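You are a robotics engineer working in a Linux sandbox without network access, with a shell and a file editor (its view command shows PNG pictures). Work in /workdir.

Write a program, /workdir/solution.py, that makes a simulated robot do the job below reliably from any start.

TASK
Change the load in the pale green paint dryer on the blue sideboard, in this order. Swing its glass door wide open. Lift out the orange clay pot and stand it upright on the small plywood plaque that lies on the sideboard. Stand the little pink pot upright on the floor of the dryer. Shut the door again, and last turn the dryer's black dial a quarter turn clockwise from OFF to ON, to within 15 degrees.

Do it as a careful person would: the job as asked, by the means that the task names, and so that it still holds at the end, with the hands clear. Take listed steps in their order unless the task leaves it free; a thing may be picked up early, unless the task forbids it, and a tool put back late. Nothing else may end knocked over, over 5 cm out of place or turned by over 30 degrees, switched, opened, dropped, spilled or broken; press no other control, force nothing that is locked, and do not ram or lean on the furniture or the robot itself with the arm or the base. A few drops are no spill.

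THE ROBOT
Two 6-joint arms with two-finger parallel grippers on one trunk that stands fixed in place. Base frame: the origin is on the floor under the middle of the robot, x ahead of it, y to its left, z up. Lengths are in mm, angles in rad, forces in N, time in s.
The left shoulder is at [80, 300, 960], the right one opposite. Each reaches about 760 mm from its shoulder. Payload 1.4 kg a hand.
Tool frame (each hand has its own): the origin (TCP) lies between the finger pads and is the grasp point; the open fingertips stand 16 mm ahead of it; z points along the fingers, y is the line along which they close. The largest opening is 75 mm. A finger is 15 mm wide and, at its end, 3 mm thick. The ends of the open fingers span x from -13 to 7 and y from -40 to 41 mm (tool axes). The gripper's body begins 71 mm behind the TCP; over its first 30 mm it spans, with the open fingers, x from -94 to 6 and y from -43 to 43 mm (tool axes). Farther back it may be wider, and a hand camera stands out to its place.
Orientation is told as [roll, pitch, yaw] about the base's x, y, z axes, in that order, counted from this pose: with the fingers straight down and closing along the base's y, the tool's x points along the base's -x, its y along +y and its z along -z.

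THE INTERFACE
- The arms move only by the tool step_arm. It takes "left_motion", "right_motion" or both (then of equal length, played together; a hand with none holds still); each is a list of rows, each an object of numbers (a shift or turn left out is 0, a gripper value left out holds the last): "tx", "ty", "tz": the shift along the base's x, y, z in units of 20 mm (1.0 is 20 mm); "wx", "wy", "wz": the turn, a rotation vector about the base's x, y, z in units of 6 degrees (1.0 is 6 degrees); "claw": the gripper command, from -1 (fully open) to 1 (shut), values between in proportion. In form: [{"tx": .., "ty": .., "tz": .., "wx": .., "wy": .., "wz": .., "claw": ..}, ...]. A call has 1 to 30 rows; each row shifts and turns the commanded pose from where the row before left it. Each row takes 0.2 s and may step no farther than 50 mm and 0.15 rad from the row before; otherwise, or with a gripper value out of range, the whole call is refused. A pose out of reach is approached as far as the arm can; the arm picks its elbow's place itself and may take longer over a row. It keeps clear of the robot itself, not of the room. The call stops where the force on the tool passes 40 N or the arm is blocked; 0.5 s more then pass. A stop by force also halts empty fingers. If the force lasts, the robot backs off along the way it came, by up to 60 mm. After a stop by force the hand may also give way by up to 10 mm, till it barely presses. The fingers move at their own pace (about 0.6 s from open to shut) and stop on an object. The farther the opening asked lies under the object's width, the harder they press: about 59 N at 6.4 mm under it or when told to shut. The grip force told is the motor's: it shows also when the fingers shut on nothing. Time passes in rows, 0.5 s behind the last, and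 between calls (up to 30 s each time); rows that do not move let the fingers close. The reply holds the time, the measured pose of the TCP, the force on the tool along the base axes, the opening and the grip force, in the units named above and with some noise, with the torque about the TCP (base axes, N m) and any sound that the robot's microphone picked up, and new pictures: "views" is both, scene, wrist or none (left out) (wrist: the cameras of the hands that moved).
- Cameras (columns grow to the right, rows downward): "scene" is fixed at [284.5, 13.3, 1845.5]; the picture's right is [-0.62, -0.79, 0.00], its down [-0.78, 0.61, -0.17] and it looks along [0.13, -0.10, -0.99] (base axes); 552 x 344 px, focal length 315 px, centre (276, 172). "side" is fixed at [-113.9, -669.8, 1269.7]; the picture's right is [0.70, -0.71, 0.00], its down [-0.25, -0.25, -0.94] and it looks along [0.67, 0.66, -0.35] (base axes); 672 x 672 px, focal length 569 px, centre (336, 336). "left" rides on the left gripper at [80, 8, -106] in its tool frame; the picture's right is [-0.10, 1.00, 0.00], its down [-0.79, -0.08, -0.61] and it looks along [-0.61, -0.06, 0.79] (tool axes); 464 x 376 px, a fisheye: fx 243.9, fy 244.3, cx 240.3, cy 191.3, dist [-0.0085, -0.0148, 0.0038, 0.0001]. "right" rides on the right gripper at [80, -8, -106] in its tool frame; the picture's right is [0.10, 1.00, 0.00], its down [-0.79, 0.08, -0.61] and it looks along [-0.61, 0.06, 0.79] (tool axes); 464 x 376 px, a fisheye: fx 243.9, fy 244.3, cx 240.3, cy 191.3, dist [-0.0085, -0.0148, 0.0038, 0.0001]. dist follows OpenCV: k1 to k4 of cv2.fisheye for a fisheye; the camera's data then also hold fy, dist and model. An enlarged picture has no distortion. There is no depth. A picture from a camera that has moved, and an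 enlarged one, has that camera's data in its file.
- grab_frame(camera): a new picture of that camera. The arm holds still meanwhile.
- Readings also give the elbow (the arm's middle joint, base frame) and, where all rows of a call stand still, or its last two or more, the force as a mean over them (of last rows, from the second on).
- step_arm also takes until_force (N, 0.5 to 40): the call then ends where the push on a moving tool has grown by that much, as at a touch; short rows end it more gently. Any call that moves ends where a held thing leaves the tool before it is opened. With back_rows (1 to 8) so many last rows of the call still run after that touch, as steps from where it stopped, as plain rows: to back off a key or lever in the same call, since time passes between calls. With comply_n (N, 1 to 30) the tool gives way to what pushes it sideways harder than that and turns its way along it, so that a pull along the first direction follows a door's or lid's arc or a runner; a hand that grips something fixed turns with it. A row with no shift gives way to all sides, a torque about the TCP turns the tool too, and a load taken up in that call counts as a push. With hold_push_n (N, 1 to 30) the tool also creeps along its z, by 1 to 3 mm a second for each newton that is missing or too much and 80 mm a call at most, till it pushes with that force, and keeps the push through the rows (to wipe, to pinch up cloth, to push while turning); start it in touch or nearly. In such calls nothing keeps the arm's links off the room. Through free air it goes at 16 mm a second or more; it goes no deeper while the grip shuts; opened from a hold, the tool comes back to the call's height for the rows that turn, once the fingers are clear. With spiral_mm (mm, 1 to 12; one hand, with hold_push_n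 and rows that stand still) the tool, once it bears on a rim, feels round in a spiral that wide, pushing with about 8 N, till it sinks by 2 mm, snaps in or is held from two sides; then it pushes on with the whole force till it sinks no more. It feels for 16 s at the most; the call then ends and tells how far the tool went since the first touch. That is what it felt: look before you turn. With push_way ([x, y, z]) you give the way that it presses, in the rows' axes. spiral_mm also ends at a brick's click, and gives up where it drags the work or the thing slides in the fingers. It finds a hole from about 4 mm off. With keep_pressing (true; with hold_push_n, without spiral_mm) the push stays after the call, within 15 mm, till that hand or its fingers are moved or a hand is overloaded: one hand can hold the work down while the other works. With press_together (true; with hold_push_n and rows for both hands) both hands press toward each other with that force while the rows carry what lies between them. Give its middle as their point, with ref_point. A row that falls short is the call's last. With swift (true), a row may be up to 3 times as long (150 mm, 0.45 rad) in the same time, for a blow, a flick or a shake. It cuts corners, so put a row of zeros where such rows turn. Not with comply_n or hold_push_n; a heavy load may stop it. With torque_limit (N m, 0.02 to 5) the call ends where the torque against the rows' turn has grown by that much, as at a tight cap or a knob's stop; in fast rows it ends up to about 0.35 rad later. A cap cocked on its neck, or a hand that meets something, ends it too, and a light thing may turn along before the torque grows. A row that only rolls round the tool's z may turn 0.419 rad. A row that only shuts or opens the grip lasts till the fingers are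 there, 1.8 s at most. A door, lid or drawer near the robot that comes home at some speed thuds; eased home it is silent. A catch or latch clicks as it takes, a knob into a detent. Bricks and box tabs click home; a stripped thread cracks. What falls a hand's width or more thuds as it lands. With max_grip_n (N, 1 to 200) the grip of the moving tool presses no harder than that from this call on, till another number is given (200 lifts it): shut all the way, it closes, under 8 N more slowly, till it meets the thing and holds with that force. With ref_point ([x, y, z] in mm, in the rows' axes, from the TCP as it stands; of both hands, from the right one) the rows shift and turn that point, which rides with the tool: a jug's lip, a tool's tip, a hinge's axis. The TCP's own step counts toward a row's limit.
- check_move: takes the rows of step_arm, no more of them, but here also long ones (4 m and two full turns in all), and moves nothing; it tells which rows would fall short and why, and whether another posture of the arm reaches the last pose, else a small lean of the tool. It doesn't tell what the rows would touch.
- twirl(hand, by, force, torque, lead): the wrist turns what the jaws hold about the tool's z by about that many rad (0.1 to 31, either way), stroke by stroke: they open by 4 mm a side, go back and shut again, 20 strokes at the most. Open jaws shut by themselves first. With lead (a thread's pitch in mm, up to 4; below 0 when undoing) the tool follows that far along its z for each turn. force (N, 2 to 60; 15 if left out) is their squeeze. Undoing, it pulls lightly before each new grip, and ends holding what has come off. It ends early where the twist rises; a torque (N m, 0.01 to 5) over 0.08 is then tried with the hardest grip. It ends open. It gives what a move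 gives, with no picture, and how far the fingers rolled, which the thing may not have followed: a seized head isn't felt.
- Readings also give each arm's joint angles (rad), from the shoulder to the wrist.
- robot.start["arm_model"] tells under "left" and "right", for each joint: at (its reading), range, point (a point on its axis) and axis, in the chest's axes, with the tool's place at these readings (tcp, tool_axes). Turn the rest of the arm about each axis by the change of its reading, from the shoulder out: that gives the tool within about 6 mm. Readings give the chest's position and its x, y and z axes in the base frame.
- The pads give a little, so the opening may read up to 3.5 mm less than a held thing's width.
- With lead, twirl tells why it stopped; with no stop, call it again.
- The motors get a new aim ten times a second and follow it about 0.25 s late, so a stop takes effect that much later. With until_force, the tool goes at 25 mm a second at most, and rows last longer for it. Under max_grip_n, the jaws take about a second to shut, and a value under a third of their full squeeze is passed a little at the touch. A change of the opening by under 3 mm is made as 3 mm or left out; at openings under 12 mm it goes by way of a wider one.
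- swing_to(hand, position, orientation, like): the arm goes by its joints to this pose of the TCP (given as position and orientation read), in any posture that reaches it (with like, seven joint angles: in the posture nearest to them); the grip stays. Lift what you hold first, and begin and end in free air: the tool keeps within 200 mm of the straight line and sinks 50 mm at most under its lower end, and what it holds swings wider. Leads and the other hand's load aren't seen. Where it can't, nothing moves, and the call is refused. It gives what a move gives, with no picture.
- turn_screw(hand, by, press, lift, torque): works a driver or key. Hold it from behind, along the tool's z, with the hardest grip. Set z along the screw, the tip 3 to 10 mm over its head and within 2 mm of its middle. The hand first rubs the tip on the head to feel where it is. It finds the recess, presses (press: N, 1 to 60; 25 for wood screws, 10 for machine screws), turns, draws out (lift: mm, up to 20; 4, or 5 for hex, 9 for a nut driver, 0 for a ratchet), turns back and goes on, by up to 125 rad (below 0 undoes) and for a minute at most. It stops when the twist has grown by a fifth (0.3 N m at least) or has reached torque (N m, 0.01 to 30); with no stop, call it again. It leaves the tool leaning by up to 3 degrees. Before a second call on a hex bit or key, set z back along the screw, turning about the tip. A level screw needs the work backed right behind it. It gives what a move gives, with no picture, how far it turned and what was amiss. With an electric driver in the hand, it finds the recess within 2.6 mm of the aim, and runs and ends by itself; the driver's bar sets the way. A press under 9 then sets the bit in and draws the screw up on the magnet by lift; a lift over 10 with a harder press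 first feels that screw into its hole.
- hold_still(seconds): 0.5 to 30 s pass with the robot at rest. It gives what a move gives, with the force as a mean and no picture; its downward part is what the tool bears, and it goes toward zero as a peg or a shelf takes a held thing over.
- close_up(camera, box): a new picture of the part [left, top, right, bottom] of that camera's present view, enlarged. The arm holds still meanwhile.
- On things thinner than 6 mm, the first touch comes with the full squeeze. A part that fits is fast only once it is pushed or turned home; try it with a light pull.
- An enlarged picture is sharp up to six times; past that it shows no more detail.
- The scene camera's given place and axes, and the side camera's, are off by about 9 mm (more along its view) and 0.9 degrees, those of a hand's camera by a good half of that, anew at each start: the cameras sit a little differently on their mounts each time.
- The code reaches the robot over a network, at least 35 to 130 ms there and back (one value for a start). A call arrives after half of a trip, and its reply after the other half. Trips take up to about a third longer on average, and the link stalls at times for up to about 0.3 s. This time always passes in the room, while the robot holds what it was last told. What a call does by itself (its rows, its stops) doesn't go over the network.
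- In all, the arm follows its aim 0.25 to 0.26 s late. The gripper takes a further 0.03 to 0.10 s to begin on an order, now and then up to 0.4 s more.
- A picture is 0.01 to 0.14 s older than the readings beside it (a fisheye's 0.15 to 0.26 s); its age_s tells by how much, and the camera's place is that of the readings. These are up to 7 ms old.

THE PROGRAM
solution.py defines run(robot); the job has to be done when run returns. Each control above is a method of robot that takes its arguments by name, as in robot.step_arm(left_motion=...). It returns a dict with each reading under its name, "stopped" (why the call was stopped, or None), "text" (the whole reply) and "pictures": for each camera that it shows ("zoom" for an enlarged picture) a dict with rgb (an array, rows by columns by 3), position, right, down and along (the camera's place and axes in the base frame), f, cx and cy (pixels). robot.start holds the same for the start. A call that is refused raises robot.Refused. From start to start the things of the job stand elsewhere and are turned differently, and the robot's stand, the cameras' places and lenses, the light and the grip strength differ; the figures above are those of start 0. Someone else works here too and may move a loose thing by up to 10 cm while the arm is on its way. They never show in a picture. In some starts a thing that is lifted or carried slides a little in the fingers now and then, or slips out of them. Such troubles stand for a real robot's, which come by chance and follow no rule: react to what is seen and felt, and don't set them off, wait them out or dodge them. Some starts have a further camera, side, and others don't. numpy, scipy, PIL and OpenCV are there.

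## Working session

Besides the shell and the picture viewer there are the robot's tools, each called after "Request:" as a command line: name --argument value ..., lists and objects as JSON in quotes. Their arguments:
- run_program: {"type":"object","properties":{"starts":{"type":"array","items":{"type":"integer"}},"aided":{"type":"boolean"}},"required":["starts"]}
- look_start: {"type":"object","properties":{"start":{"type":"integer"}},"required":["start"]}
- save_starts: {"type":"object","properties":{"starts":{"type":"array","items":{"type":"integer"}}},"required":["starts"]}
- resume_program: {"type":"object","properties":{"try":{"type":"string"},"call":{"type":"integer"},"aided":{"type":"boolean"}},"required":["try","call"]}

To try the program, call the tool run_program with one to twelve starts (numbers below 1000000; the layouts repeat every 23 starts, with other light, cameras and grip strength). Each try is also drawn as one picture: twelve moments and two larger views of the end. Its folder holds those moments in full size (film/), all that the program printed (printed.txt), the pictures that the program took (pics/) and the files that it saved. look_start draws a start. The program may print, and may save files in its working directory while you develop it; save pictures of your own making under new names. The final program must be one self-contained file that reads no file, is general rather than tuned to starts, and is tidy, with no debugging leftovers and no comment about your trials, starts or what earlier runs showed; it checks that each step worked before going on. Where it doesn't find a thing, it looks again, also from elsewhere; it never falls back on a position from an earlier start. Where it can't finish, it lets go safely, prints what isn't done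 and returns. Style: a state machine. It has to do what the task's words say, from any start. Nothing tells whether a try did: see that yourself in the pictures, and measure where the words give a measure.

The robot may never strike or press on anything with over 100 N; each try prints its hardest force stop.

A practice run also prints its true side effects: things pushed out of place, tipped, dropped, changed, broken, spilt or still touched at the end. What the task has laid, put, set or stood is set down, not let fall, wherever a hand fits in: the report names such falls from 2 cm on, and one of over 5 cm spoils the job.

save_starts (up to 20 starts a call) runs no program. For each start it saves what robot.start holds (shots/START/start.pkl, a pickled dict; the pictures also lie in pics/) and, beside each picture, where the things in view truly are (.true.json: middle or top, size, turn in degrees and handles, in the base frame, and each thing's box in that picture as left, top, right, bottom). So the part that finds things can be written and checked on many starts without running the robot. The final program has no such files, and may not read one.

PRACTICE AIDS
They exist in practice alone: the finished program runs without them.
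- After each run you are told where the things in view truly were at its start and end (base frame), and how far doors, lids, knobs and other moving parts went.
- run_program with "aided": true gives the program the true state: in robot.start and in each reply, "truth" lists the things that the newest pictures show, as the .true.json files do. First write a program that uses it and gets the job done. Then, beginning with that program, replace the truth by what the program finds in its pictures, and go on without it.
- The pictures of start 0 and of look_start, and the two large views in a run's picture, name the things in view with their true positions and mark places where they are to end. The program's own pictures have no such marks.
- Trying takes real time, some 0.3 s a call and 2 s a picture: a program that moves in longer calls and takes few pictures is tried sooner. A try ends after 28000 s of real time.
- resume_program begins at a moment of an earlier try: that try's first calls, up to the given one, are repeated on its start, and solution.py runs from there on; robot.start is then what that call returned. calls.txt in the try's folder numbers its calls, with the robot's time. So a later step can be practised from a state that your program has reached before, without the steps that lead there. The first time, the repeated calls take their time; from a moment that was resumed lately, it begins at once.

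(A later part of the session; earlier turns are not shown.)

```bash
cd /workdir; cat src/g_job.py
```

```text
# ---------------------------------------------------------------- the job

def on_handle(angle):
    """The tool's pose when it holds the handle of a door that is open by so many degrees."""
    return aim(apply(swung(angle), GRIP), -15 - .28 * angle, 18)


class Job:
    """The state machine: each state looks, does or checks one step, and returns the state that follows."""
    STEPS = ['open the door', 'stand the orange pot on the plaque', 'stand the pink pot in the dryer',
             'shut the door', 'turn the dial']
    WIDE = 106
    # Places for a pot: on the dryer's floor, at that floor's front, and for handing over.
    INSIDE = [[x, y, FLOOR] for x in (54, 46, 39) for y in (5, -12, 22)]
    SILL = [40, 5, FLOOR]
    STAGE = [[x, y, 0] for x in (-54, -64) for y in (-20, -50, 10)]
    # Place, yaw and pitch from which to look for the dryer (base frame, mirrored for the right hand) and for things.
    SURVEY = [([330, 220, 1000], 18, 16), ([300, 260, 1040], 10, 8),
              ([330, 170, 1040], 28, 20), ([290, 300, 1000], 0, 20)]
    LOOKOUTS = [('right', [-130, -310, 190], 0, 50), ('right', [-150, -450, 150], -10, 50),
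                ('left', [-120, 10, 110], -12, 33), ('right', [-160, -220, 130], 5, 50),
                ('right', [-200, -90, 150], 15, 50), ('left', [-210, 30, 270], -15, 60),
                ('right', [-190, -560, 170], -25, 50), ('right', [-50, -330, 150], 10, 40)]

    def __init__(self, robot):
        self.robot, self.belief = robot, Belief(robot.start)
        self.arms = {side: Arm(robot, side, self.belief) for side in ('left', 'right')}
        self.left, self.right = self.arms.values()
        self.clay, self.pink, self.plaque = clay_pot(), pink_pot(), Plaque()
        self.room = Room(self.belief, [self.clay, self.pink], self.plaque)
        self.active, self.tipped, self.oriented, self.done = None, None, False, 0
        self.faults = Trouble, robot.Refused, ValueError, cv2.error  # the last two: a picture with nothing to fit

    def run(self):
        """Go from state to state until the job is done or the troubles go on too long."""
        state, troubles = self.survey, Counter()
        for _ in range(50):
            try:
                state = state()
            except self.faults as trouble:
                print('Trouble:', trouble)
                state = self.recover
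                troubles[str(trouble)] += 1
            if state is None or troubles.total() > 12 or 4 in troubles.values():
                break
        self.withdraw()
        print('Not done: ' + ', '.join(self.STEPS[self.done:]) if self.STEPS[self.done:] else 'The job is done.')

    def next_step(self):
        steps = self.open_door, self.unload, self.load, self.shut_door, self.switch_on, None
        return self.stand_up if self.tipped else steps[self.done]

    def advance(self):
        self.done += 1
        return self.next_step()

    # ------------------------------------------------------------ states

    def survey(self):
        """Each hand finds its own fingertips and the dryer."""
        for arm in self.arms.values() if self.active else ():
            self.park(arm)
        for arm in self.arms.values():
            calibrated = False
            for k, (place, yaw, pitch) in enumerate(self.SURVEY):
                arm.drive(blend(arm.command, aim(np.multiply(place, [1, arm.sign, 1]), -yaw * arm.sign, pitch), 30))
                picture = arm.picture()
                calibrated = calibrated or self.belief.calibrate(picture)
                if self.active:
                    found = self.belief.rediscover(picture, range(0, 111, 5))
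                else:
                    found = (calibrated or k > 1) and self.belief.acquire(picture)
                if found:
                    break
            else:
                raise Trouble(f'the {arm.side} hand does not see the dryer')
        self.oriented = True
        return self.next_step()

    def open_door(self):
        """Swing the door until it shows wide open."""
        if self.belief.door > 95:
            return self.advance()
        self.seek(self.pink, self.plaque)
        self.swing(self.WIDE)
        return self.open_door

    def unload(self):
        """Move the orange pot until it shows on the plaque."""
        self.seek(self.clay, self.plaque)
        if apart(self.clay.place, self.plaque.place) < 12:
            return self.advance()
        self.shift(self.clay, lambda: [self.plaque.place])
        return self.unload

    def load(self):
        """Move the pink pot until it shows on the dryer's floor."""
        self.seek(self.pink)
        if (np.abs(self.pink.place - [80, 5, FLOOR]) < [52, 65, 5]).all():
            return self.review
        self.shift(self.pink, lambda: self.INSIDE)
        return self.load

    def review(self):
        """Before the door is shut, see that the orange pot still stands on the plaque."""
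        self.clay.known = False
        self.seek(self.clay)
        if apart(self.clay.place, self.plaque.place) < 20:
            return self.advance()
        self.plaque.known, self.done = False, 1
        return self.unload

    def shut_door(self):
        """Swing the door until it shows shut."""
        if self.belief.door < 2.5:
            return self.advance()
        self.belief.expect_door(self.belief.door, 4)
        self.swing(-2)
        return self.shut_door

    def switch_on(self):
        """Turn the dial until its mark shows at ON."""
        arm = self.right
        self.travel(arm, Room.FACING_DIAL, Room.OFF_RIDGE)
        angle = self.belief.dial(self.look(arm, must_match=True))
        if angle is None:
            arm.reach(backed(Room.FACING_DIAL, -25, 12))
            angle = self.belief.dial(self.look(arm, must_match=True))
        if angle is None:
            raise Trouble("the dial's mark does not show")
        if angle > 81:
            return self.advance()
        self.twist(arm, angle)
        return self.switch_on

    def stand_up(self):
        """Take a pot that has tipped over by its band, and set it on its foot where the arm has room to turn it."""
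        arm, pot, fallen, self.tipped = self.right, self.tipped, self.tipped.fallen, None
        fallen.known = False
        self.seek(fallen)
        pot.known = self.sight(pot, self.look(self.active)) and pot.share > fallen.share
        if not pot.known:
            pot.place = fallen.place
            take, put = self.room.righting(arm, pot)
            if self.take(arm, fallen, take, stages=(4, 0)):
                arm.pot, arm.origin, arm.held = pot, pot.place, put.held
                lifted, halfway = shifted(arm.pose, 28 * Z), inverse(aim(fallen.middle, 0, 36))
                arm.follow(through([arm.pose, lifted, lifted @ take.held @ inverse(halfway)], 8))
                way = self.room.carriage(arm, halfway, put.pose) or self.lose(pot, 'cannot be carried as it lies')
                arm.follow(through([arm.pose, *way, shifted(put.pose, 18 * Z) @ inverse(put.held)], 13))
                self.release(arm)
        return self.next_step()

    def recover(self):
        """Free the working hand, and take up the first step that is not done."""
        arm = self.active
        if arm and arm.pot:
            with suppress(*self.faults):
                self.bring(arm, lambda: [*self.STAGE, arm.origin])
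            self.release(arm)
        elif arm:
            arm.open(75 if 0 < self.done < 3 else 45)
        return self.next_step() if self.oriented else self.survey

    # ------------------------------------------------------------ looking

    def bodies(self, ignored=None):
        """The pots' hulls, which hide what lies behind them."""
        poses = {pot: frame(pot.place) for pot in self.room.pots if pot.known}
        poses.update({arm.pot: arm.pose @ arm.held for arm in self.arms.values() if arm.pot})
        return [apply(pose, pot.hull()) for pot, pose in poses.items() if pot is not ignored]

    def look(self, arm, must_match=False):
        """Take a picture and correct the belief by it."""
        picture, bodies = arm.picture(), self.bodies()
        if self.belief.observe(picture, bodies):
            return picture
        if self.belief.rediscover(picture, [self.belief.door], bodies):
            for thing in self.clay, self.pink, self.plaque:
                thing.known = False
        elif must_match:
            self.oriented = False
            raise Trouble('the dryer does not show where it was expected')
        return picture

    def sight(self, thing, picture):
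        """Find a thing in a picture, near its place if that is known and in view; tells whether it shows."""
        view = inverse(self.belief.camera(picture))
        picture, places = picture.without(self.bodies(thing), view, 3), self.room.ground(thing)
        if thing.place is not None:
            pixels = picture.project(apply(view, thing.place + thing.probes()[0]))
            in_view = sample(picture.free, pixels[None]).mean() > .5 and thing.faces(inverse(view)[:3, 3], thing.place)
            places = places[apart(places, thing.place) < (130 * in_view if thing.known else 220)]
        return thing.find(picture, view, places)

    def check(self, thing, picture):
        """Tells whether a thing shows as it should; a pot that shows on its side is a trouble."""
        thing.known = self.sight(thing, picture)
        if not thing.known and thing.fallen:
            thing.fallen.place, thing.fallen.known = thing.place, False
            if self.sight(thing.fallen, picture):
                self.tipped, thing.place = thing, thing.fallen.place
                raise Trouble(f'the {thing.name} has tipped over')
        return thing.known

    def lookouts(self, thing):
        """The arms and poses from which to look for a thing, the most promising first."""
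        spot = thing.place if thing.place is not None else np.array([0, 0 if thing is self.clay else -320, 0])
        found = [(self.arms[side], aim(*pose)) for side, *pose in self.LOOKOUTS]
        found.sort(key=lambda lookout: abs(lookout[1][1, 3] - spot[1]))
        if thing.place is not None and spot[2] < FLOOR - 3:
            nearest = min(self.arms.values(), key=lambda arm: apart(arm.pose[:3, 3], spot))
            yaw = nearest.bearing(spot)
            found[:0] = [(nearest, backed(aim(spot, yaw, pitch), *way)) for pitch, *way in thing.views]
        return [(arm, pose) for arm, pose in found
                if arm.reaches([pose]) and self.room.clearances([pose], hand(75)).min() > 15]

    def seek(self, *things):
        """Look from one place after another for those of the things whose place is not known."""
        for thing in things:
            for arm, pose in [] if thing.known else self.lookouts(thing):
                self.travel(arm, pose)
                picture = self.look(arm)
                for other in things:
                    if not other.known:
                        self.check(other, picture)
                if thing.known:
                    break
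            if not thing.known:
                raise Trouble(f'the {thing.name} is not to be found')

    def lose(self, thing, why):
        thing.known = False
        raise Trouble(f'the {thing.name} {why}')

    # ------------------------------------------------------------ moving

    def park(self, arm):
        """Bring an empty hand back to the trunk."""
        if not arm.parked:
            arm.follow(self.room.passage(arm, inverse(self.belief.site()) @ aim([320, 300 * arm.sign, 1080], 0, 35)))
            if arm.adrift:
                arm.resume()
            arm.parked = True

    def travel(self, arm, pose, width=75):
        """Bring an empty hand to a pose, with the other one out of the way."""
        self.park(self.right if arm is self.left else self.left)
        self.active = arm
        if np.linalg.norm(gap(arm.pose, pose)[:3]) > 8:
            arm.follow(self.room.passage(arm, pose))
            if arm.adrift:
                arm.resume()
                arm.move(pose, 15)
        arm.open(width)

    def swing(self, goal):
        """Take the door by its handle and swing it to an angle."""
        arm = self.left
        self.travel(arm, backed(on_handle(self.belief.door), 90, 25), 45)
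        self.look(arm, must_match=True)
        arm.reach(backed(on_handle(self.belief.door), 40), tolerance=5)
        self.look(arm, must_match=True)
        start = self.belief.door
        arm.reach(on_handle(start), tolerance=2.5)
        self.oriented = False
        try:
            if not 6 < arm.close(20) < 15:
                raise Trouble("the fingers missed the door's handle")
            angles = np.r_[-2:10:1, 10:self.WIDE + 1:3]
            angles = angles[angles > start] if goal > start else angles[angles < start][::-1]
            arm.follow([on_handle(angle) for angle in [*angles, goal]])
            self.oriented = arm.reading.width > 6
        finally:
            misses = [apart(apply(swung(angle), GRIP), arm.pose[:3, 3]) for angle in range(111)]
            self.belief.expect_door(np.argmin(misses), 3)
            self.belief.allow_slide(2)
            arm.open(45)
            arm.move(backed(arm.pose, 55), 10)
        if not self.oriented:
            raise Trouble("the door's handle slipped out of the fingers")
        self.look(arm, must_match=True)

    def twist(self, arm, angle):
        """Take the dial by its ridge and turn it from this angle to its stop."""
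        start, way, out = self.room.twisting(arm, angle if angle > 10 else 0)
        arm.reach(start, tolerance=3)
        self.look(arm, must_match=True)
        arm.reach(way[0], 6, 1.5)
        if not 6 < arm.close(20) < 16:
            raise Trouble('the fingers missed the dial')
        arm.follow(way)
        arm.open(Room.OFF_RIDGE)
        arm.follow(through([arm.pose, *out], 12))

    def shift(self, pot, goals):
        """Carry a pot to one of the goals, or else bring it to where a better grasp can be taken."""
        plan = self.choose(pot, goals, Room.TIGHT)
        if not plan and pot.place[2] > FLOOR - 5 and apart(pot.place, self.SILL) > 15:
            return self.draw(pot)
        arm, grasp, targets = plan or self.choose(pot, goals, Room.TOO_TIGHT) or self.lose(pot, 'cannot be reached')
        if self.take(arm, pot, grasp):
            arm.pot, arm.origin, arm.held = pot, pot.place, inverse(arm.pose) @ frame(pot.place, grasp.pose[:3, :3])
            arm.reach(shifted(arm.pose, 6 * Z), 4, 4)
            self.bring(arm, targets)
            self.release(arm)

    def choose(self, pot, goals, limit):
        """The arm and the grasp that serve best, and their targets: the goals, or the stage in front of the dryer."""
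        plans = []
        for targets, extra in [(goals, 0)] + [(lambda: self.STAGE, 120)] * int(apart(pot.place, self.STAGE).min() > 12):
            for arm in sorted(self.arms.values(), key=lambda arm: abs(arm.bearing(pot.place))):
                if any(cost < extra + 150 for cost, *_ in plans):
                    break
                grasp = self.room.transfer(arm, pot, targets(), limit)
                if grasp:
                    plans.append((grasp.cost + extra, arm, grasp, targets))
        return min(plans, key=lambda plan: plan[0])[1:] if plans else None

    def draw(self, pot):
        """Slide a pot from the back or the side of the dryer's floor to its front, never bearing down on it."""
        plans = [(self.room.fetch(arm, pot), arm) for arm in self.arms.values()]
        grasp, arm = min(plans, key=lambda plan: plan[0].cost if plan[0] else np.inf)
        if not grasp:
            self.lose(pot, 'cannot be reached')
        if self.take(arm, pot, grasp, stages=(4, 2, 1, 0), leeway=5):
            start, goal = (upright(place + 1.5 * Z, heading(grasp.pose)) @ inverse(grasp.held)
                           for place in (pot.place, self.SILL))
            try:
                for pose in through([start, backed(start, 12), goal], 20):
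                    arm.reach(pose, 5, 2.5)
                pot.lay(np.r_[(arm.pose @ grasp.held)[:2, 3], FLOOR])
            finally:
                arm.open(min(pot.opening, grasp.opening + 6))
            self.leave(arm, pot, grasp.approach)

    def take(self, arm, pot, grasp, stages=(4, 2, 0), leeway=12):
        """Close in on a pot, looking at each stage, and grip it; gives up where it stands elsewhere by now."""
        def stage(k):
            return backed(frame(pot.place, grasp.pose[:3, :3]) @ inverse(grasp.held), *grasp.approach[k])
        self.travel(arm, stage(4), grasp.opening)
        for last, k in zip(stages, stages[1:]):
            if not self.check(pot, self.look(arm)):
                raise Trouble(f'the {pot.name} is not where it was')
            if apart(pot.place, grasp.pose[:3, 3]) > leeway:
                return False
            arm.reach(stage(k), tolerance=2 + k, by=map(stage, range(last - 1, k, -1)))
        if not grasp.opening - 21 < arm.close(15) < 2 * pot.radius + 1.5:
            arm.open(grasp.opening)
            arm.follow(through([arm.pose, *map(stage, range(1, 5))], 10))
            self.lose(pot, 'was missed by the fingers')
        return True

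    def inspect(self, arm):
        """See that a pot is still in the hand, and how it lies there."""
        pot, picture = arm.pot, self.look(arm)
        pot.lay((arm.pose @ arm.held)[:3, 3])
        held = pot.in_hand(picture, self.belief.mount(picture), arm.held)
        if held is not None and arm.reading.width > pot.radius:
            arm.held, arm.span = moved(arm.held, gap(arm.held, held) * [1, 1, 1, 0, 1, 0]), arm.reading.width
        if not arm.holds():
            raise Trouble(f'the {pot.name} slipped out of the fingers')
        return picture

    def bring(self, arm, goals):
        """Carry the held pot in short stretches, looking after each, to just over one of the goals."""
        pot, sure = arm.pot, False
        for _ in range(14):
            picture = self.inspect(arm)
            for other in self.room.pots:
                if other is not pot and other.known and apart(other.place, pot.place) < 200:
                    self.sight(other, picture)
            if apart(goals()[0], self.plaque.place) < 1 and apart(pot.place, self.plaque.place) < 200:
                before, seen = self.plaque.place, self.sight(self.plaque, picture)
                near = apart(pot.place, self.plaque.place) < 75
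                sure = near and (seen or sure) and apart(before, self.plaque.place) < 12
                if near and not sure and pot.place[2] < 45:
                    sure = self.peek(arm)
            put, way = self.room.delivery(arm, goals())
            if np.abs(gap(arm.pose @ put.held, put.pose)[:3] / [4, 4, 24]).max() < 1:
                arm.held = put.held
                return
            count = len(way) if len(way) < 9 else min(14, len(way) - 5)
            arm.follow(through([arm.pose, *way[:count]], 13))
            arm.learn()
        raise Trouble(f'the {pot.name} does not get to its place')

    def peek(self, arm):
        """Raise a low hand with its load until its camera sees the plaque; tells whether that lies as last seen."""
        before = self.plaque.place
        for _ in range(3):
            arm.move(shifted(arm.pose, 20 * Z), 10)
            if self.sight(self.plaque, self.inspect(arm)):
                return apart(before, self.plaque.place) < 12
        self.lose(self.plaque, 'is not where it lay')

    def let_go(self, arm):
        """Lower the held pot onto what is under it, and open the hand."""
        pot, foot = arm.pot, arm.pose @ arm.held
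        places = self.room.ground(pot)
        ground = places[apart(places, foot[:3, 3]).argmin(), 2]
        with suppress(*self.faults):
            for _ in range(3 * arm.holds()):
                arm.move(upright([*foot[:2, 3], ground - 2], heading(foot)) @ inverse(arm.held), 4)
                arm.learn()
                if (arm.pose @ arm.held)[2, 3] < ground + 1.5:
                    break
        pot.lay(np.r_[(arm.pose @ arm.held)[:2, 3], ground])
        arm.pot = None
        arm.open(pot.opening)

    def release(self, arm):
        pot = arm.pot
        self.let_go(arm)
        self.leave(arm, pot, Room.LEVEL)

    def leave(self, arm, pot, way):
        """Draw the open hand back from a pot, and see that it stands."""
        arm.follow(through([backed(arm.pose, *step) for step in way], 10))
        picture = self.look(arm)
        if apart(pot.place, self.plaque.place) < 100:
            self.check(self.plaque, picture)
        if not self.check(pot, picture):
            raise Trouble(f'the {pot.name} does not stand where it left the hand')

    def withdraw(self):
        """Set down whatever is still held, and take both hands away."""
        for arm in self.arms.values() if self.active else ():
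            with suppress(*self.faults):
                if arm.pot:
                    self.let_go(arm)
                self.park(arm)


def run(robot):
    Job(robot).run()
```

Request:
run_program --starts '[124,125,126,127,128,129,130,131,132,133,134,135]'

```text
start 124: the program ran to its end; ended at 263 s after 111 calls; force stops 0; side effects: none; picture: runs/033_start124/film.png
truly, at the start (base frame, mm): dryer door middle [582.0, 104.0, 906.0], turned to 0.0 degrees (shut 0.0, open 110.0); spare clay pot middle [640.0, 100.0, 848.0], turned 90.0 degrees; spare plaque middle [526.0, -357.0, 803.0], turned -160.0 degrees; painted mini pot middle [523.0, -161.0, 820.0], turned 79.0 degrees; paint dryer top [660.0, 105.0, 820.0], turned 90.0 degrees; dryer dial middle [581.0, -30.0, 880.0], turned to 0.0 degrees (shut 0.0, open 90.0)
truly, at the end (base frame, mm): dryer door middle [582.0, 103.0, 906.0], turned to 0.0 degrees (shut 0.0, open 110.0); spare clay pot middle [528.0, -356.0, 834.0], turned 73.0 degrees; spare plaque middle [526.0, -357.0, 803.0], turned -159.0 degrees; painted mini pot middle [631.0, 106.0, 840.0], turned 128.0 degrees; paint dryer top [660.0, 105.0, 820.0], turned 90.0 degrees; dryer dial middle [581.0, -30.0, 880.0], turned to 90.0 degrees (shut 0.0, open 90.0); lamp start key middle [680.0, -380.0, 902.0], slid to -0.0 (shut 0.0, open 3.0); lamp tray middle [677.0, -330.0, 821.0], slid to 0.0 (shut 0.0, open 115.0); UV resin lamp middle [710.0, -330.0, 850.0], turned -90.0 degrees
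truly, parts that move: dryer door turns from 0 (shut) to 110 (open) degrees: 0 at the start, 0 to 105.1 on the way, 0 at the end; dryer dial turns from 0 (shut) to 90 (open) degrees: 0 at the start, 0 to 90 on the way, 90 at the end; lamp start key slides from 0 (shut) to 3 (open) mm: -0 at the start, -0 to -0 on the way, -0 at the end; lamp tray slides from 0 (shut) to 115 (open) mm: 0 at the start, 0 to 0 on the way, 0 at the end; dryer fan turns from 0 (shut) to 360 (open) degrees: 0 at the start, 0 to 35956.7 on the way, 35956.7 at the end; left sideboard door turns from 0 (shut) to 108 (open) degrees: 0 at the start, 0 to 0 on the way, 0 at the end; top sideboard drawer slides from 0 (shut) to 348 (open) mm: 0 at the start, 0 to 0 on the way, 0 at the end; kitchen scale tare button slides from 0 (shut) to 2 (open) mm: -0 at the start, -0 to -0 on the way, -0 at the end
The job is done.

start 125: the program ran to its end; ended at 287 s after 127 calls; force stops 0; side effects: none; picture: runs/033_start125/film.png
truly, at the start (base frame, mm): dryer door middle [632.0, 54.0, 906.0], turned to 0.0 degrees (shut 0.0, open 110.0); spare clay pot middle [690.0, 50.0, 848.0], turned 90.0 degrees; spare plaque middle [604.0, -323.0, 803.0], turned 76.0 degrees; painted mini pot middle [573.0, -229.0, 820.0], turned -92.0 degrees; paint dryer top [710.0, 55.0, 820.0], turned 90.0 degrees; dryer dial middle [631.0, -80.0, 880.0], turned to 0.0 degrees (shut 0.0, open 90.0)
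truly, at the end (base frame, mm): dryer door middle [632.0, 54.0, 906.0], turned to 0.0 degrees (shut 0.0, open 110.0); spare clay pot middle [604.0, -325.0, 834.0], turned 45.0 degrees; spare plaque middle [604.0, -323.0, 803.0], turned 76.0 degrees; painted mini pot middle [679.0, 39.0, 840.0], turned -92.0 degrees; paint dryer top [710.0, 55.0, 820.0], turned 90.0 degrees; dryer dial middle [631.0, -80.0, 880.0], turned to 90.0 degrees (shut 0.0, open 90.0)
truly, parts that move: dryer door turns from 0 (shut) to 110 (open) degrees: 0 at the start, 0 to 104.6 on the way, 0 at the end; dryer dial turns from 0 (shut) to 90 (open) degrees: 0 at the start, 0 to 90 on the way, 90 at the end; lamp start key slides from 0 (shut) to 3 (open) mm: -0 at the start, -0 to -0 on the way, -0 at the end; lamp tray slides from 0 (shut) to 115 (open) mm: 0 at the start, 0 to 0 on the way, 0 at the end; dryer fan turns from 0 (shut) to 360 (open) degrees: 0 at the start, 0 to 35296.9 on the way, 35296.9 at the end; left sideboard door turns from 0 (shut) to 108 (open) degrees: 0 at the start, 0 to 0 on the way, 0 at the end; top sideboard drawer slides from 0 (shut) to 348 (open) mm: 0 at the start, 0 to 0 on the way, 0 at the end; kitchen scale tare button slides from 0 (shut) to 2 (open) mm: -0 at the start, -0 to -0 on the way, -0 at the end
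The job is done.

start 126: the program ran to its end; ended at 287 s after 121 calls; force stops 0; side effects: none; picture: runs/033_start126/film.png
truly, at the start (base frame, mm): dryer door middle [582.0, 104.0, 906.0], turned to 0.0 degrees (shut 0.0, open 110.0); spare clay pot middle [640.0, 100.0, 848.0], turned 90.0 degrees; spare plaque middle [527.0, -233.0, 803.0], turned -165.0 degrees; painted mini pot middle [615.0, -117.0, 820.0], turned -87.0 degrees; paint dryer top [660.0, 105.0, 820.0], turned 90.0 degrees; dryer dial middle [581.0, -30.0, 880.0], turned to 0.0 degrees (shut 0.0, open 90.0)
truly, at the end (base frame, mm): dryer door middle [582.0, 103.0, 906.0], turned to 0.0 degrees (shut 0.0, open 110.0); spare clay pot middle [530.0, -230.0, 834.0], turned 41.0 degrees; spare plaque middle [527.0, -233.0, 803.0], turned -165.0 degrees; painted mini pot middle [627.0, 105.0, 840.0], turned -105.0 degrees; paint dryer top [660.0, 105.0, 820.0], turned 90.0 degrees; dryer dial middle [581.0, -30.0, 880.0], turned to 90.0 degrees (shut 0.0, open 90.0); lamp start key middle [680.0, -380.0, 902.0], slid to -0.0 (shut 0.0, open 3.0); lamp tray middle [677.0, -330.0, 821.0], slid to 0.0 (shut 0.0, open 115.0)
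truly, parts that move: dryer door turns from 0 (shut) to 110 (open) degrees: 0 at the start, 0 to 106.3 on the way, 0 at the end; dryer dial turns from 0 (shut) to 90 (open) degrees: 0 at the start, 0 to 90 on the way, 90 at the end; lamp start key slides from 0 (shut) to 3 (open) mm: -0 at the start, -0 to -0 on the way, -0 at the end; lamp tray slides from 0 (shut) to 115 (open) mm: 0 at the start, 0 to 0 on the way, 0 at the end; dryer fan turns from 0 (shut) to 360 (open) degrees: 0 at the start, 0 to 36796.5 on the way, 36796.5 at the end; left sideboard door turns from 0 (shut) to 108 (open) degrees: 0 at the start, 0 to 0 on the way, 0 at the end; top sideboard drawer slides from 0 (shut) to 348 (open) mm: 0 at the start, 0 to 0 on the way, 0 at the end; kitchen scale tare button slides from 0 (shut) to 2 (open) mm: -0 at the start, -0 to -0 on the way, -0 at the end
The job is done.

start 127: the program ran to its end; ended at 245 s after 104 calls; force stops 0; side effects: none; picture: runs/033_start127/film.png
truly, at the start (base frame, mm): dryer door middle [582.0, 54.0, 906.0], turned to 0.0 degrees (shut 0.0, open 110.0); spare clay pot middle [640.0, 50.0, 848.0], turned 90.0 degrees; spare plaque middle [562.0, -375.0, 803.0], turned -23.0 degrees; painted mini pot middle [526.0, -148.0, 820.0], turned -34.0 degrees; paint dryer top [660.0, 55.0, 820.0], turned 90.0 degrees; dryer dial middle [581.0, -80.0, 880.0], turned to 0.0 degrees (shut 0.0, open 90.0); paint dryer middle [675.0, 24.0, 902.0], turned -90.0 degrees
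truly, at the end (base frame, mm): dryer door middle [582.0, 53.0, 906.0], turned to 0.0 degrees (shut 0.0, open 110.0); spare clay pot middle [559.0, -375.0, 834.0], turned 80.0 degrees; spare plaque middle [562.0, -375.0, 803.0], turned -23.0 degrees; painted mini pot middle [625.0, 52.0, 840.0], turned -50.0 degrees; paint dryer top [660.0, 55.0, 820.0], turned 90.0 degrees; dryer dial middle [581.0, -80.0, 880.0], turned to 90.0 degrees (shut 0.0, open 90.0); lamp start key middle [680.0, -430.0, 902.0], slid to -0.0 (shut 0.0, open 3.0)
truly, parts that move: dryer door turns from 0 (shut) to 110 (open) degrees: 0 at the start, 0 to 104.6 on the way, 0 at the end; dryer dial turns from 0 (shut) to 90 (open) degrees: 0 at the start, 0 to 90 on the way, 90 at the end; lamp start key slides from 0 (shut) to 3 (open) mm: -0 at the start, -0 to -0 on the way, -0 at the end; lamp tray slides from 0 (shut) to 115 (open) mm: 0 at the start, 0 to 0 on the way, 0 at the end; dryer fan turns from 0 (shut) to 360 (open) degrees: 0 at the start, 0 to 37126.4 on the way, 37126.4 at the end; left sideboard door turns from 0 (shut) to 108 (open) degrees: 0 at the start, 0 to 0 on the way, 0 at the end; top sideboard drawer slides from 0 (shut) to 348 (open) mm: 0 at the start, 0 to 0 on the way, 0 at the end; kitchen scale tare button slides from 0 (shut) to 2 (open) mm: -0 at the start, -0 to -0 on the way, -0 at the end
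The job is done.

start 128: the program ran to its end; ended at 387 s after 165 calls; force stops 0; side effects: none; picture: runs/033_start128/film.png
truly, at the start (base frame, mm): dryer door middle [632.0, 54.0, 906.0], turned to 0.0 degrees (shut 0.0, open 110.0); spare clay pot middle [690.0, 50.0, 848.0], turned 90.0 degrees; spare plaque middle [596.0, -474.0, 803.0], turned -34.0 degrees; painted mini pot middle [633.0, -193.0, 820.0], turned -122.0 degrees; paint dryer top [710.0, 55.0, 820.0], turned 90.0 degrees; dryer dial middle [631.0, -80.0, 880.0], turned to 0.0 degrees (shut 0.0, open 90.0)
truly, at the end (base frame, mm): dryer door middle [633.0, 57.0, 906.0], turned to 0.0 degrees (shut 0.0, open 110.0); spare clay pot middle [592.0, -474.0, 834.0], turned 25.0 degrees; spare plaque middle [596.0, -474.0, 803.0], turned -34.0 degrees; painted mini pot middle [687.0, 57.0, 840.0], turned -79.0 degrees; paint dryer top [711.0, 57.0, 820.0], turned 89.0 degrees; dryer dial middle [630.0, -77.0, 880.0], turned to 90.0 degrees (shut 0.0, open 90.0)
truly, parts that move: dryer door turns from 0 (shut) to 110 (open) degrees: 0 at the start, 0 to 110 on the way, 0 at the end; dryer dial turns from 0 (shut) to 90 (open) degrees: 0 at the start, 0 to 90 on the way, 90 at the end; lamp start key slides from 0 (shut) to 3 (open) mm: -0 at the start, -0 to -0 on the way, -0 at the end; lamp tray slides from 0 (shut) to 115 (open) mm: 0 at the start, 0 to 0 on the way, 0 at the end; dryer fan turns from 0 (shut) to 360 (open) degrees: 0 at the start, 0 to 35776.9 on the way, 35776.9 at the end; left sideboard door turns from 0 (shut) to 108 (open) degrees: 0 at the start, 0 to 0 on the way, 0 at the end; top sideboard drawer slides from 0 (shut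) to 348 (open) mm: 0 at the start, 0 to 0 on the way, 0 at the end; dial turns from 0 (shut) to 355 (open) degrees: 0 at the start, 0 to 0 on the way, 0 at the end
The job is done.

start 129: the program ran to its end; ended at 254 s after 105 calls; force stops 0; side effects: none; picture: runs/033_start129/film.png
truly, at the start (base frame, mm): dryer door middle [632.0, 54.0, 906.0], turned to 0.0 degrees (shut 0.0, open 110.0); spare clay pot middle [690.0, 50.0, 848.0], turned 90.0 degrees; spare plaque middle [576.0, -400.0, 803.0], turned -117.0 degrees; painted mini pot middle [573.0, -289.0, 820.0], turned 103.0 degrees; dryer dial middle [631.0, -80.0, 880.0], turned to 0.0 degrees (shut 0.0, open 90.0)
truly, at the end (base frame, mm): dryer door middle [632.0, 54.0, 906.0], turned to 0.0 degrees (shut 0.0, open 110.0); spare clay pot middle [575.0, -396.0, 834.0], turned 67.0 degrees; spare plaque middle [576.0, -400.0, 803.0], turned -117.0 degrees; painted mini pot middle [676.0, 39.0, 840.0], turned 111.0 degrees; paint dryer top [710.0, 55.0, 820.0], turned 90.0 degrees; dryer dial middle [631.0, -80.0, 880.0], turned to 90.0 degrees (shut 0.0, open 90.0)
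truly, parts that move: dryer door turns from 0 (shut) to 110 (open) degrees: 0 at the start, 0 to 104.9 on the way, 0 at the end; dryer dial turns from 0 (shut) to 90 (open) degrees: 0 at the start, 0 to 90 on the way, 90 at the end; lamp start key slides from 0 (shut) to 3 (open) mm: -0 at the start, -0 to -0 on the way, -0 at the end; lamp tray slides from 0 (shut) to 115 (open) mm: 0 at the start, 0 to 0 on the way, 0 at the end; dryer fan turns from 0 (shut) to 360 (open) degrees: 0 at the start, 0 to 35356.9 on the way, 35356.9 at the end; left sideboard door turns from 0 (shut) to 108 (open) degrees: 0 at the start, 0 to 0 on the way, 0 at the end; top sideboard drawer slides from 0 (shut) to 348 (open) mm: 0 at the start, 0 to 0 on the way, 0 at the end; kitchen scale tare button slides from 0 (shut) to 2 (open) mm: -0 at the start, -0 to -0 on the way, -0 at the end
The job is done.

start 130: the program ran to its end; ended at 259 s after 111 calls; force stops 0; side effects: none; picture: runs/033_start130/film.png
truly, at the start (base frame, mm): dryer door middle [582.0, 104.0, 906.0], turned to 0.0 degrees (shut 0.0, open 110.0); spare clay pot middle [640.0, 100.0, 848.0], turned 90.0 degrees; spare plaque middle [557.0, -249.0, 803.0], turned 13.0 degrees; painted mini pot middle [512.0, -110.0, 820.0], turned 34.0 degrees; dryer dial middle [581.0, -30.0, 880.0], turned to 0.0 degrees (shut 0.0, open 90.0)
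truly, at the end (base frame, mm): dryer door middle [582.0, 103.0, 906.0], turned to 0.0 degrees (shut 0.0, open 110.0); spare clay pot middle [553.0, -252.0, 834.0], turned 84.0 degrees; spare plaque middle [557.0, -249.0, 803.0], turned 13.0 degrees; painted mini pot middle [632.0, 105.0, 840.0], turned 77.0 degrees; dryer dial middle [581.0, -30.0, 880.0], turned to 90.0 degrees (shut 0.0, open 90.0); lamp start key middle [680.0, -380.0, 902.0], slid to -0.0 (shut 0.0, open 3.0); lamp tray middle [677.0, -330.0, 821.0], slid to 0.0 (shut 0.0, open 115.0); UV resin lamp middle [710.0, -330.0, 850.0], turned -90.0 degrees
truly, parts that move: dryer door turns from 0 (shut) to 110 (open) degrees: 0 at the start, 0 to 105 on the way, 0 at the end; dryer dial turns from 0 (shut) to 90 (open) degrees: 0 at the start, 0 to 90 on the way, 90 at the end; dryer fan turns from 0 (shut) to 360 (open) degrees: 0 at the start, 0 to 35416.8 on the way, 35416.8 at the end; lamp start key slides from 0 (shut) to 3 (open) mm: -0 at the start, -0 to -0 on the way, -0 at the end; lamp tray slides from 0 (shut) to 115 (open) mm: 0 at the start, 0 to 0 on the way, 0 at the end; left sideboard door turns from 0 (shut) to 108 (open) degrees: 0 at the start, 0 to 0 on the way, 0 at the end; top sideboard drawer slides from 0 (shut) to 348 (open) mm: 0 at the start, 0 to 0 on the way, 0 at the end; kitchen scale tare button slides from 0 (shut) to 2 (open) mm: -0 at the start, -0 to -0 on the way, -0 at the end
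The job is done.

start 131: the program ran to its end; ended at 266 s after 113 calls; force stops 0; side effects: none; picture: runs/033_start131/film.png
truly, at the start (base frame, mm): dryer door middle [632.0, 54.0, 906.0], turned to 0.0 degrees (shut 0.0, open 110.0); spare clay pot middle [690.0, 50.0, 848.0], turned 90.0 degrees; spare plaque middle [602.0, -412.0, 803.0], turned -19.0 degrees; painted mini pot middle [583.0, -117.0, 820.0], turned -103.0 degrees; paint dryer top [710.0, 55.0, 820.0], turned 90.0 degrees; dryer dial middle [631.0, -80.0, 880.0], turned to 0.0 degrees (shut 0.0, open 90.0)
truly, at the end (base frame, mm): dryer door middle [632.0, 53.0, 906.0], turned to 0.0 degrees (shut 0.0, open 110.0); spare clay pot middle [594.0, -409.0, 834.0], turned 63.0 degrees; spare plaque middle [602.0, -412.0, 803.0], turned -19.0 degrees; painted mini pot middle [691.0, 36.0, 840.0], turned -103.0 degrees; paint dryer top [710.0, 55.0, 820.0], turned 90.0 degrees; dryer dial middle [631.0, -80.0, 880.0], turned to 90.0 degrees (shut 0.0, open 90.0)
truly, parts that move: dryer door turns from 0 (shut) to 110 (open) degrees: 0 at the start, 0 to 104.9 on the way, 0 at the end; dryer dial turns from 0 (shut) to 90 (open) degrees: 0 at the start, 0 to 90 on the way, 90 at the end; lamp start key slides from 0 (shut) to 3 (open) mm: -0 at the start, -0 to -0 on the way, -0 at the end; lamp tray slides from 0 (shut) to 115 (open) mm: 0 at the start, 0 to 0 on the way, 0 at the end; dryer fan turns from 0 (shut) to 360 (open) degrees: 0 at the start, 0 to 34877 on the way, 34877 at the end; left sideboard door turns from 0 (shut) to 108 (open) degrees: 0 at the start, 0 to 0 on the way, 0 at the end; top sideboard drawer slides from 0 (shut)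 to 348 (open) mm: 0 at the start, 0 to 0 on the way, 0 at the end; kitchen scale tare button slides from 0 (shut) to 2 (open) mm: -0 at the start, -0 to -0 on the way, -0 at the end
The job is done.

start 132: the program ran to its end; ended at 261 s after 115 calls; force stops 0; side effects: none; picture: runs/033_start132/film.png
truly, at the start (base frame, mm): dryer door middle [632.0, 4.0, 906.0], turned to 0.0 degrees (shut 0.0, open 110.0); spare clay pot middle [690.0, 0.0, 848.0], turned 90.0 degrees; spare plaque middle [599.0, -441.0, 803.0], turned 41.0 degrees; painted mini pot middle [626.0, -272.0, 820.0], turned 17.0 degrees; paint dryer top [710.0, 5.0, 820.0], turned 90.0 degrees; dryer dial middle [631.0, -130.0, 880.0], turned to 0.0 degrees (shut 0.0, open 90.0)
truly, at the end (base frame, mm): dryer door middle [632.0, 4.0, 906.0], turned to 0.0 degrees (shut 0.0, open 110.0); spare clay pot middle [596.0, -444.0, 834.0], turned 71.0 degrees; spare plaque middle [599.0, -441.0, 803.0], turned 41.0 degrees; painted mini pot middle [678.0, 6.0, 840.0], turned 25.0 degrees; paint dryer top [710.0, 5.0, 820.0], turned 90.0 degrees; dryer dial middle [631.0, -130.0, 880.0], turned to 90.0 degrees (shut 0.0, open 90.0)
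truly, parts that move: dryer door turns from 0 (shut) to 110 (open) degrees: 0 at the start, 0 to 104.5 on the way, 0 at the end; dryer dial turns from 0 (shut) to 90 (open) degrees: 0 at the start, 0 to 90 on the way, 90 at the end; lamp start key slides from 0 (shut) to 3 (open) mm: -0 at the start, -0 to -0 on the way, -0 at the end; lamp tray slides from 0 (shut) to 115 (open) mm: 0 at the start, 0 to 0 on the way, 0 at the end; dryer fan turns from 0 (shut) to 360 (open) degrees: 0 at the start, 0 to 35027 on the way, 35027 at the end; left sideboard door turns from 0 (shut) to 108 (open) degrees: 0 at the start, 0 to 0 on the way, 0 at the end; top sideboard drawer slides from 0 (shut) to 348 (open) mm: 0 at the start, 0 to 0 on the way, 0 at the end; kitchen scale tare button slides from 0 (shut) to 2 (open) mm: -0 at the start, -0 to -0 on the way, -0 at the end
The job is done.

start 133: the program ran to its end; ended at 281 s after 123 calls; force stops 0; side effects: none; picture: runs/033_start133/film.png
truly, at the start (base frame, mm): dryer door middle [632.0, 54.0, 906.0], turned to 0.0 degrees (shut 0.0, open 110.0); spare clay pot middle [690.0, 50.0, 848.0], turned 90.0 degrees; spare plaque middle [601.0, -325.0, 803.0], turned 167.0 degrees; painted mini pot middle [634.0, -231.0, 820.0], turned 123.0 degrees; paint dryer top [710.0, 55.0, 820.0], turned 90.0 degrees; dryer dial middle [631.0, -80.0, 880.0], turned to 0.0 degrees (shut 0.0, open 90.0)
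truly, at the end (base frame, mm): dryer door middle [632.0, 54.0, 906.0], turned to 0.0 degrees (shut 0.0, open 110.0); spare clay pot middle [602.0, -326.0, 834.0], turned 29.0 degrees; spare plaque middle [601.0, -325.0, 803.0], turned 167.0 degrees; painted mini pot middle [678.0, 35.0, 840.0], turned 150.0 degrees; paint dryer top [710.0, 55.0, 820.0], turned 90.0 degrees; dryer dial middle [631.0, -80.0, 880.0], turned to 90.0 degrees (shut 0.0, open 90.0)
truly, parts that move: dryer door turns from 0 (shut) to 110 (open) degrees: 0 at the start, 0 to 103.1 on the way, 0 at the end; dryer dial turns from 0 (shut) to 90 (open) degrees: 0 at the start, 0 to 90 on the way, 90 at the end; lamp start key slides from 0 (shut) to 3 (open) mm: -0 at the start, -0 to -0 on the way, -0 at the end; lamp tray slides from 0 (shut) to 115 (open) mm: 0 at the start, 0 to 0 on the way, 0 at the end; dryer fan turns from 0 (shut) to 360 (open) degrees: 0 at the start, 0 to 34967 on the way, 34967 at the end; left sideboard door turns from 0 (shut) to 108 (open) degrees: 0 at the start, 0 to 0 on the way, 0 at the end; top sideboard drawer slides from 0 (shut) to 348 (open) mm: 0 at the start, 0 to 0 on the way, 0 at the end; kitchen scale tare button slides from 0 (shut) to 2 (open) mm: -0 at the start, -0 to -0 on the way, -0 at the end
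The job is done.

start 134: the program ran to its end; ended at 270 s after 118 calls; force stops 0; side effects: none; picture: runs/033_start134/film.png
truly, at the start (base frame, mm): dryer door middle [632.0, 4.0, 906.0], turned to 0.0 degrees (shut 0.0, open 110.0); spare clay pot middle [690.0, 0.0, 848.0], turned 90.0 degrees; spare plaque middle [563.0, -497.0, 803.0], turned -96.0 degrees; painted mini pot middle [656.0, -275.0, 820.0], turned -153.0 degrees; dryer dial middle [631.0, -130.0, 880.0], turned to 0.0 degrees (shut 0.0, open 90.0)
truly, at the end (base frame, mm): dryer door middle [632.0, 3.0, 906.0], turned to 0.0 degrees (shut 0.0, open 110.0); spare clay pot middle [563.0, -495.0, 834.0], turned 68.0 degrees; spare plaque middle [563.0, -497.0, 803.0], turned -96.0 degrees; painted mini pot middle [679.0, -13.0, 840.0], turned -155.0 degrees; paint dryer top [710.0, 5.0, 820.0], turned 90.0 degrees; dryer dial middle [631.0, -130.0, 880.0], turned to 90.0 degrees (shut 0.0, open 90.0)
truly, parts that move: dryer door turns from 0 (shut) to 110 (open) degrees: 0 at the start, 0 to 105.3 on the way, 0 at the end; dryer dial turns from 0 (shut) to 90 (open) degrees: 0 at the start, 0 to 90 on the way, 90 at the end; lamp start key slides from 0 (shut) to 3 (open) mm: -0 at the start, -0 to -0 on the way, -0 at the end; lamp tray slides from 0 (shut) to 115 (open) mm: 0 at the start, 0 to 0 on the way, 0 at the end; dryer fan turns from 0 (shut) to 360 (open) degrees: 0 at the start, 0 to 35236.9 on the way, 35236.9 at the end; left sideboard door turns from 0 (shut) to 108 (open) degrees: 0 at the start, 0 to 0 on the way, 0 at the end; top sideboard drawer slides from 0 (shut) to 348 (open) mm: 0 at the start, 0 to 0 on the way, 0 at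 the end; kitchen scale tare button slides from 0 (shut) to 2 (open) mm: -0 at the start, -0 to -0 on the way, -0 at the end
The job is done.

start 135: the program ran to its end; ended at 239 s after 104 calls; force stops 0; side effects: none; picture: runs/033_start135/film.png
truly, at the start (base frame, mm): dryer door middle [632.0, 104.0, 906.0], turned to 0.0 degrees (shut 0.0, open 110.0); spare clay pot middle [690.0, 100.0, 848.0], turned 90.0 degrees; spare plaque middle [586.0, -194.0, 803.0], turned 101.0 degrees; painted mini pot middle [568.0, -30.0, 820.0], turned -12.0 degrees; dryer dial middle [631.0, -30.0, 880.0], turned to 0.0 degrees (shut 0.0, open 90.0)
truly, at the end (base frame, mm): dryer door middle [632.0, 104.0, 906.0], turned to 0.0 degrees (shut 0.0, open 110.0); spare clay pot middle [586.0, -193.0, 834.0], turned 45.0 degrees; spare plaque middle [586.0, -194.0, 803.0], turned 101.0 degrees; painted mini pot middle [684.0, 104.0, 840.0], turned 14.0 degrees; dryer dial middle [631.0, -30.0, 880.0], turned to 90.0 degrees (shut 0.0, open 90.0)
truly, parts that move: dryer door turns from 0 (shut) to 110 (open) degrees: 0 at the start, 0 to 104.9 on the way, 0 at the end; dryer dial turns from 0 (shut) to 90 (open) degrees: 0 at the start, 0 to 90 on the way, 90 at the end; lamp start key slides from 0 (shut) to 3 (open) mm: -0 at the start, -0 to -0 on the way, -0 at the end; lamp tray slides from 0 (shut) to 115 (open) mm: 0 at the start, 0 to 0 on the way, 0 at the end; dryer fan turns from 0 (shut) to 360 (open) degrees: 0 at the start, 0 to 40785.7 on the way, 40785.7 at the end; left sideboard door turns from 0 (shut) to 108 (open) degrees: 0 at the start, 0 to 0 on the way, 0 at the end; top sideboard drawer slides from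 0 (shut) to 348 (open) mm: 0 at the start, 0 to 0 on the way, 0 at the end
The job is done.
```

```bash
cd /workdir; cp solution.py dev/final_v3.py; cp -r src dev/src_v8; cat runs/033_start128/printed.txt; ls runs/033_start128 runs/033_start128/pics | head -80; sed -n 1,170p runs/033_start128/calls.txt | cut -c1-150
```

```text
The job is done.
runs/033_start128:
calls.txt
film
film.png
pics
printed.txt
solution.py

runs/033_start128/pics:
000_left.json
000_left.png
000_right.json
000_right.png
000_scene.json
000_scene.png
000_side.json
000_side.png
002_left.json
002_left.png
005_right.json
005_right.png
009_right.json
009_right.png
014_left.json
014_left.png
016_left.json
016_left.png
027_left.json
027_left.png
032_left.json
032_left.png
035_left.json
035_left.png
039_left.json
039_left.png
042_left.json
042_left.png
044_left.json
044_left.png
059_left.json
059_left.png
062_left.json
062_left.png
064_left.json
064_left.png
070_left.json
070_left.png
073_left.json
073_left.png
075_left.json
075_left.png
080_left.json
080_left.png
084_right.json
084_right.png
087_right.json
087_right.png
098_right.json
098_right.png
101_right.json
101_right.png
103_right.json
103_right.png
106_right.json
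106_right.png
108_right.json
108_right.png
110_right.json
110_right.png
115_right.json
115_right.png
119_right.json
119_right.png
121_right.json
121_right.png
127_right.json
127_right.png
129_right.json
129_right.png
131_right.json
1 3.6 s step_arm
2 4.5 s step_arm
3 8.7 s step_arm
4 9.6 s step_arm
5 11.9 s step_arm
6 14.7 s step_arm
7 15.5 s step_arm
8 19.0 s step_arm
9 23.6 s step_arm
10 25.3 s step_arm
11 26.1 s step_arm
12 28.3 s step_arm
13 29.1 s step_arm
14 31.2 s step_arm
15 35.3 s step_arm
16 42.0 s step_arm
17 45.4 s step_arm
18 47.2 s step_arm
19 49.3 s step_arm
20 50.1 s step_arm
21 57.1 s step_arm
22 57.9 s step_arm
23 59.5 s step_arm
24 60.3 s step_arm
25 64.5 s step_arm
26 65.4 s step_arm
27 71.9 s step_arm
28 73.5 s step_arm
29 74.4 s step_arm
30 77.7 s step_arm
31 78.5 s step_arm
32 80.2 s step_arm
33 81.0 s step_arm
34 82.7 s step_arm
35 85.2 s step_arm
36 86.6 s step_arm
37 88.2 s step_arm
38 89.2 s step_arm
39 90.9 s step_arm
40 92.5 s step_arm
41 94.2 s step_arm
42 95.8 s step_arm
43 100.2 s step_arm
44 101.0 s step_arm
45 107.4 s step_arm
46 108.2 s step_arm
47 110.6 s step_arm
48 111.4 s step_arm
49 113.8 s step_arm
50 116.2 s step_arm
51 117.5 s step_arm
52 118.7 s step_arm
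53 119.5 s step_arm
54 121.5 s step_arm
55 122.4 s step_arm
56 125.1 s step_arm
57 126.0 s step_arm
58 128.0 s step_arm
59 129.4 s step_arm
60 132.6 s step_arm
61 133.5 s step_arm
62 150.1 s step_arm
63 154.9 s step_arm
64 155.7 s step_arm
65 158.0 s step_arm
66 158.8 s step_arm
67 161.2 s step_arm
68 162.2 s step_arm
69 163.2 s step_arm
70 164.3 s step_arm
71 166.9 s step_arm
72 168.1 s step_arm
73 169.3 s step_arm
74 170.6 s step_arm
75 171.8 s step_arm
76 172.6 s step_arm
77 176.7 s step_arm
78 177.6 s step_arm
79 181.9 s step_arm
80 182.7 s step_arm
81 186.9 s step_arm
82 187.7 s step_arm
83 189.8 s step_arm
84 190.6 s step_arm
85 193.2 s step_arm
86 194.0 s step_arm
87 196.0 s step_arm
88 197.4 s step_arm
89 200.7 s step_arm
90 201.5 s step_arm
91 212.2 s step_arm
92 214.3 s step_arm
93 215.1 s step_arm
94 217.6 s step_arm
95 218.4 s step_arm
96 220.8 s step_arm
97 221.9 s step_arm
98 224.7 s step_arm
99 225.9 s step_arm
100 226.8 s step_arm
101 230.8 s step_arm
102 231.6 s step_arm
103 235.0 s step_arm
104 235.9 s step_arm
105 238.0 s step_arm
106 238.8 s step_arm
107 240.5 s step_arm
108 242.1 s step_arm
109 245.4 s step_arm
110 246.2 s step_arm
111 257.0 s step_arm
112 262.0 s step_arm
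113 264.0 s step_arm
114 264.8 s step_arm
115 267.1 s step_arm
116 267.9 s step_arm
117 270.2 s step_arm
118 273.1 s step_arm
119 274.3 s step_arm
120 275.1 s step_arm
121 278.0 s step_arm
122 278.8 s step_arm
123 281.7 s step_arm
124 282.5 s step_arm
125 284.9 s step_arm
126 285.7 s step_arm
127 288.2 s step_arm
128 289.9 s step_arm
129 293.4 s step_arm
130 294.2 s step_arm
131 300.3 s step_arm
132 303.9 s step_arm
133 305.5 s step_arm
134 306.3 s step_arm
135 310.1 s step_arm
136 312.9 s step_arm
137 315.3 s step_arm
138 316.1 s step_arm
139 318.3 s step_arm
140 319.1 s step_arm
141 320.9 s step_arm
142 325.0 s step_arm
143 331.6 s step_arm
144 335.5 s step_arm
145 337.1 s step_arm
146 339.2 s step_arm
147 340.0 s step_arm
148 345.1 s step_arm
149 349.7 s step_arm
150 353.8 s step_arm
151 354.6 s step_arm
152 356.5 s step_arm
153 357.6 s step_arm
154 358.6 s step_arm
155 359.4 s step_arm
156 361.4 s step_arm
157 362.4 s step_arm
158 363.5 s step_arm
159 366.5 s step_arm
160 372.1 s step_arm
161 373.8 s step_arm
162 380.4 s step_arm
163 381.3 s step_arm
164 382.1 s step_arm
165 386.8 s step_arm
```

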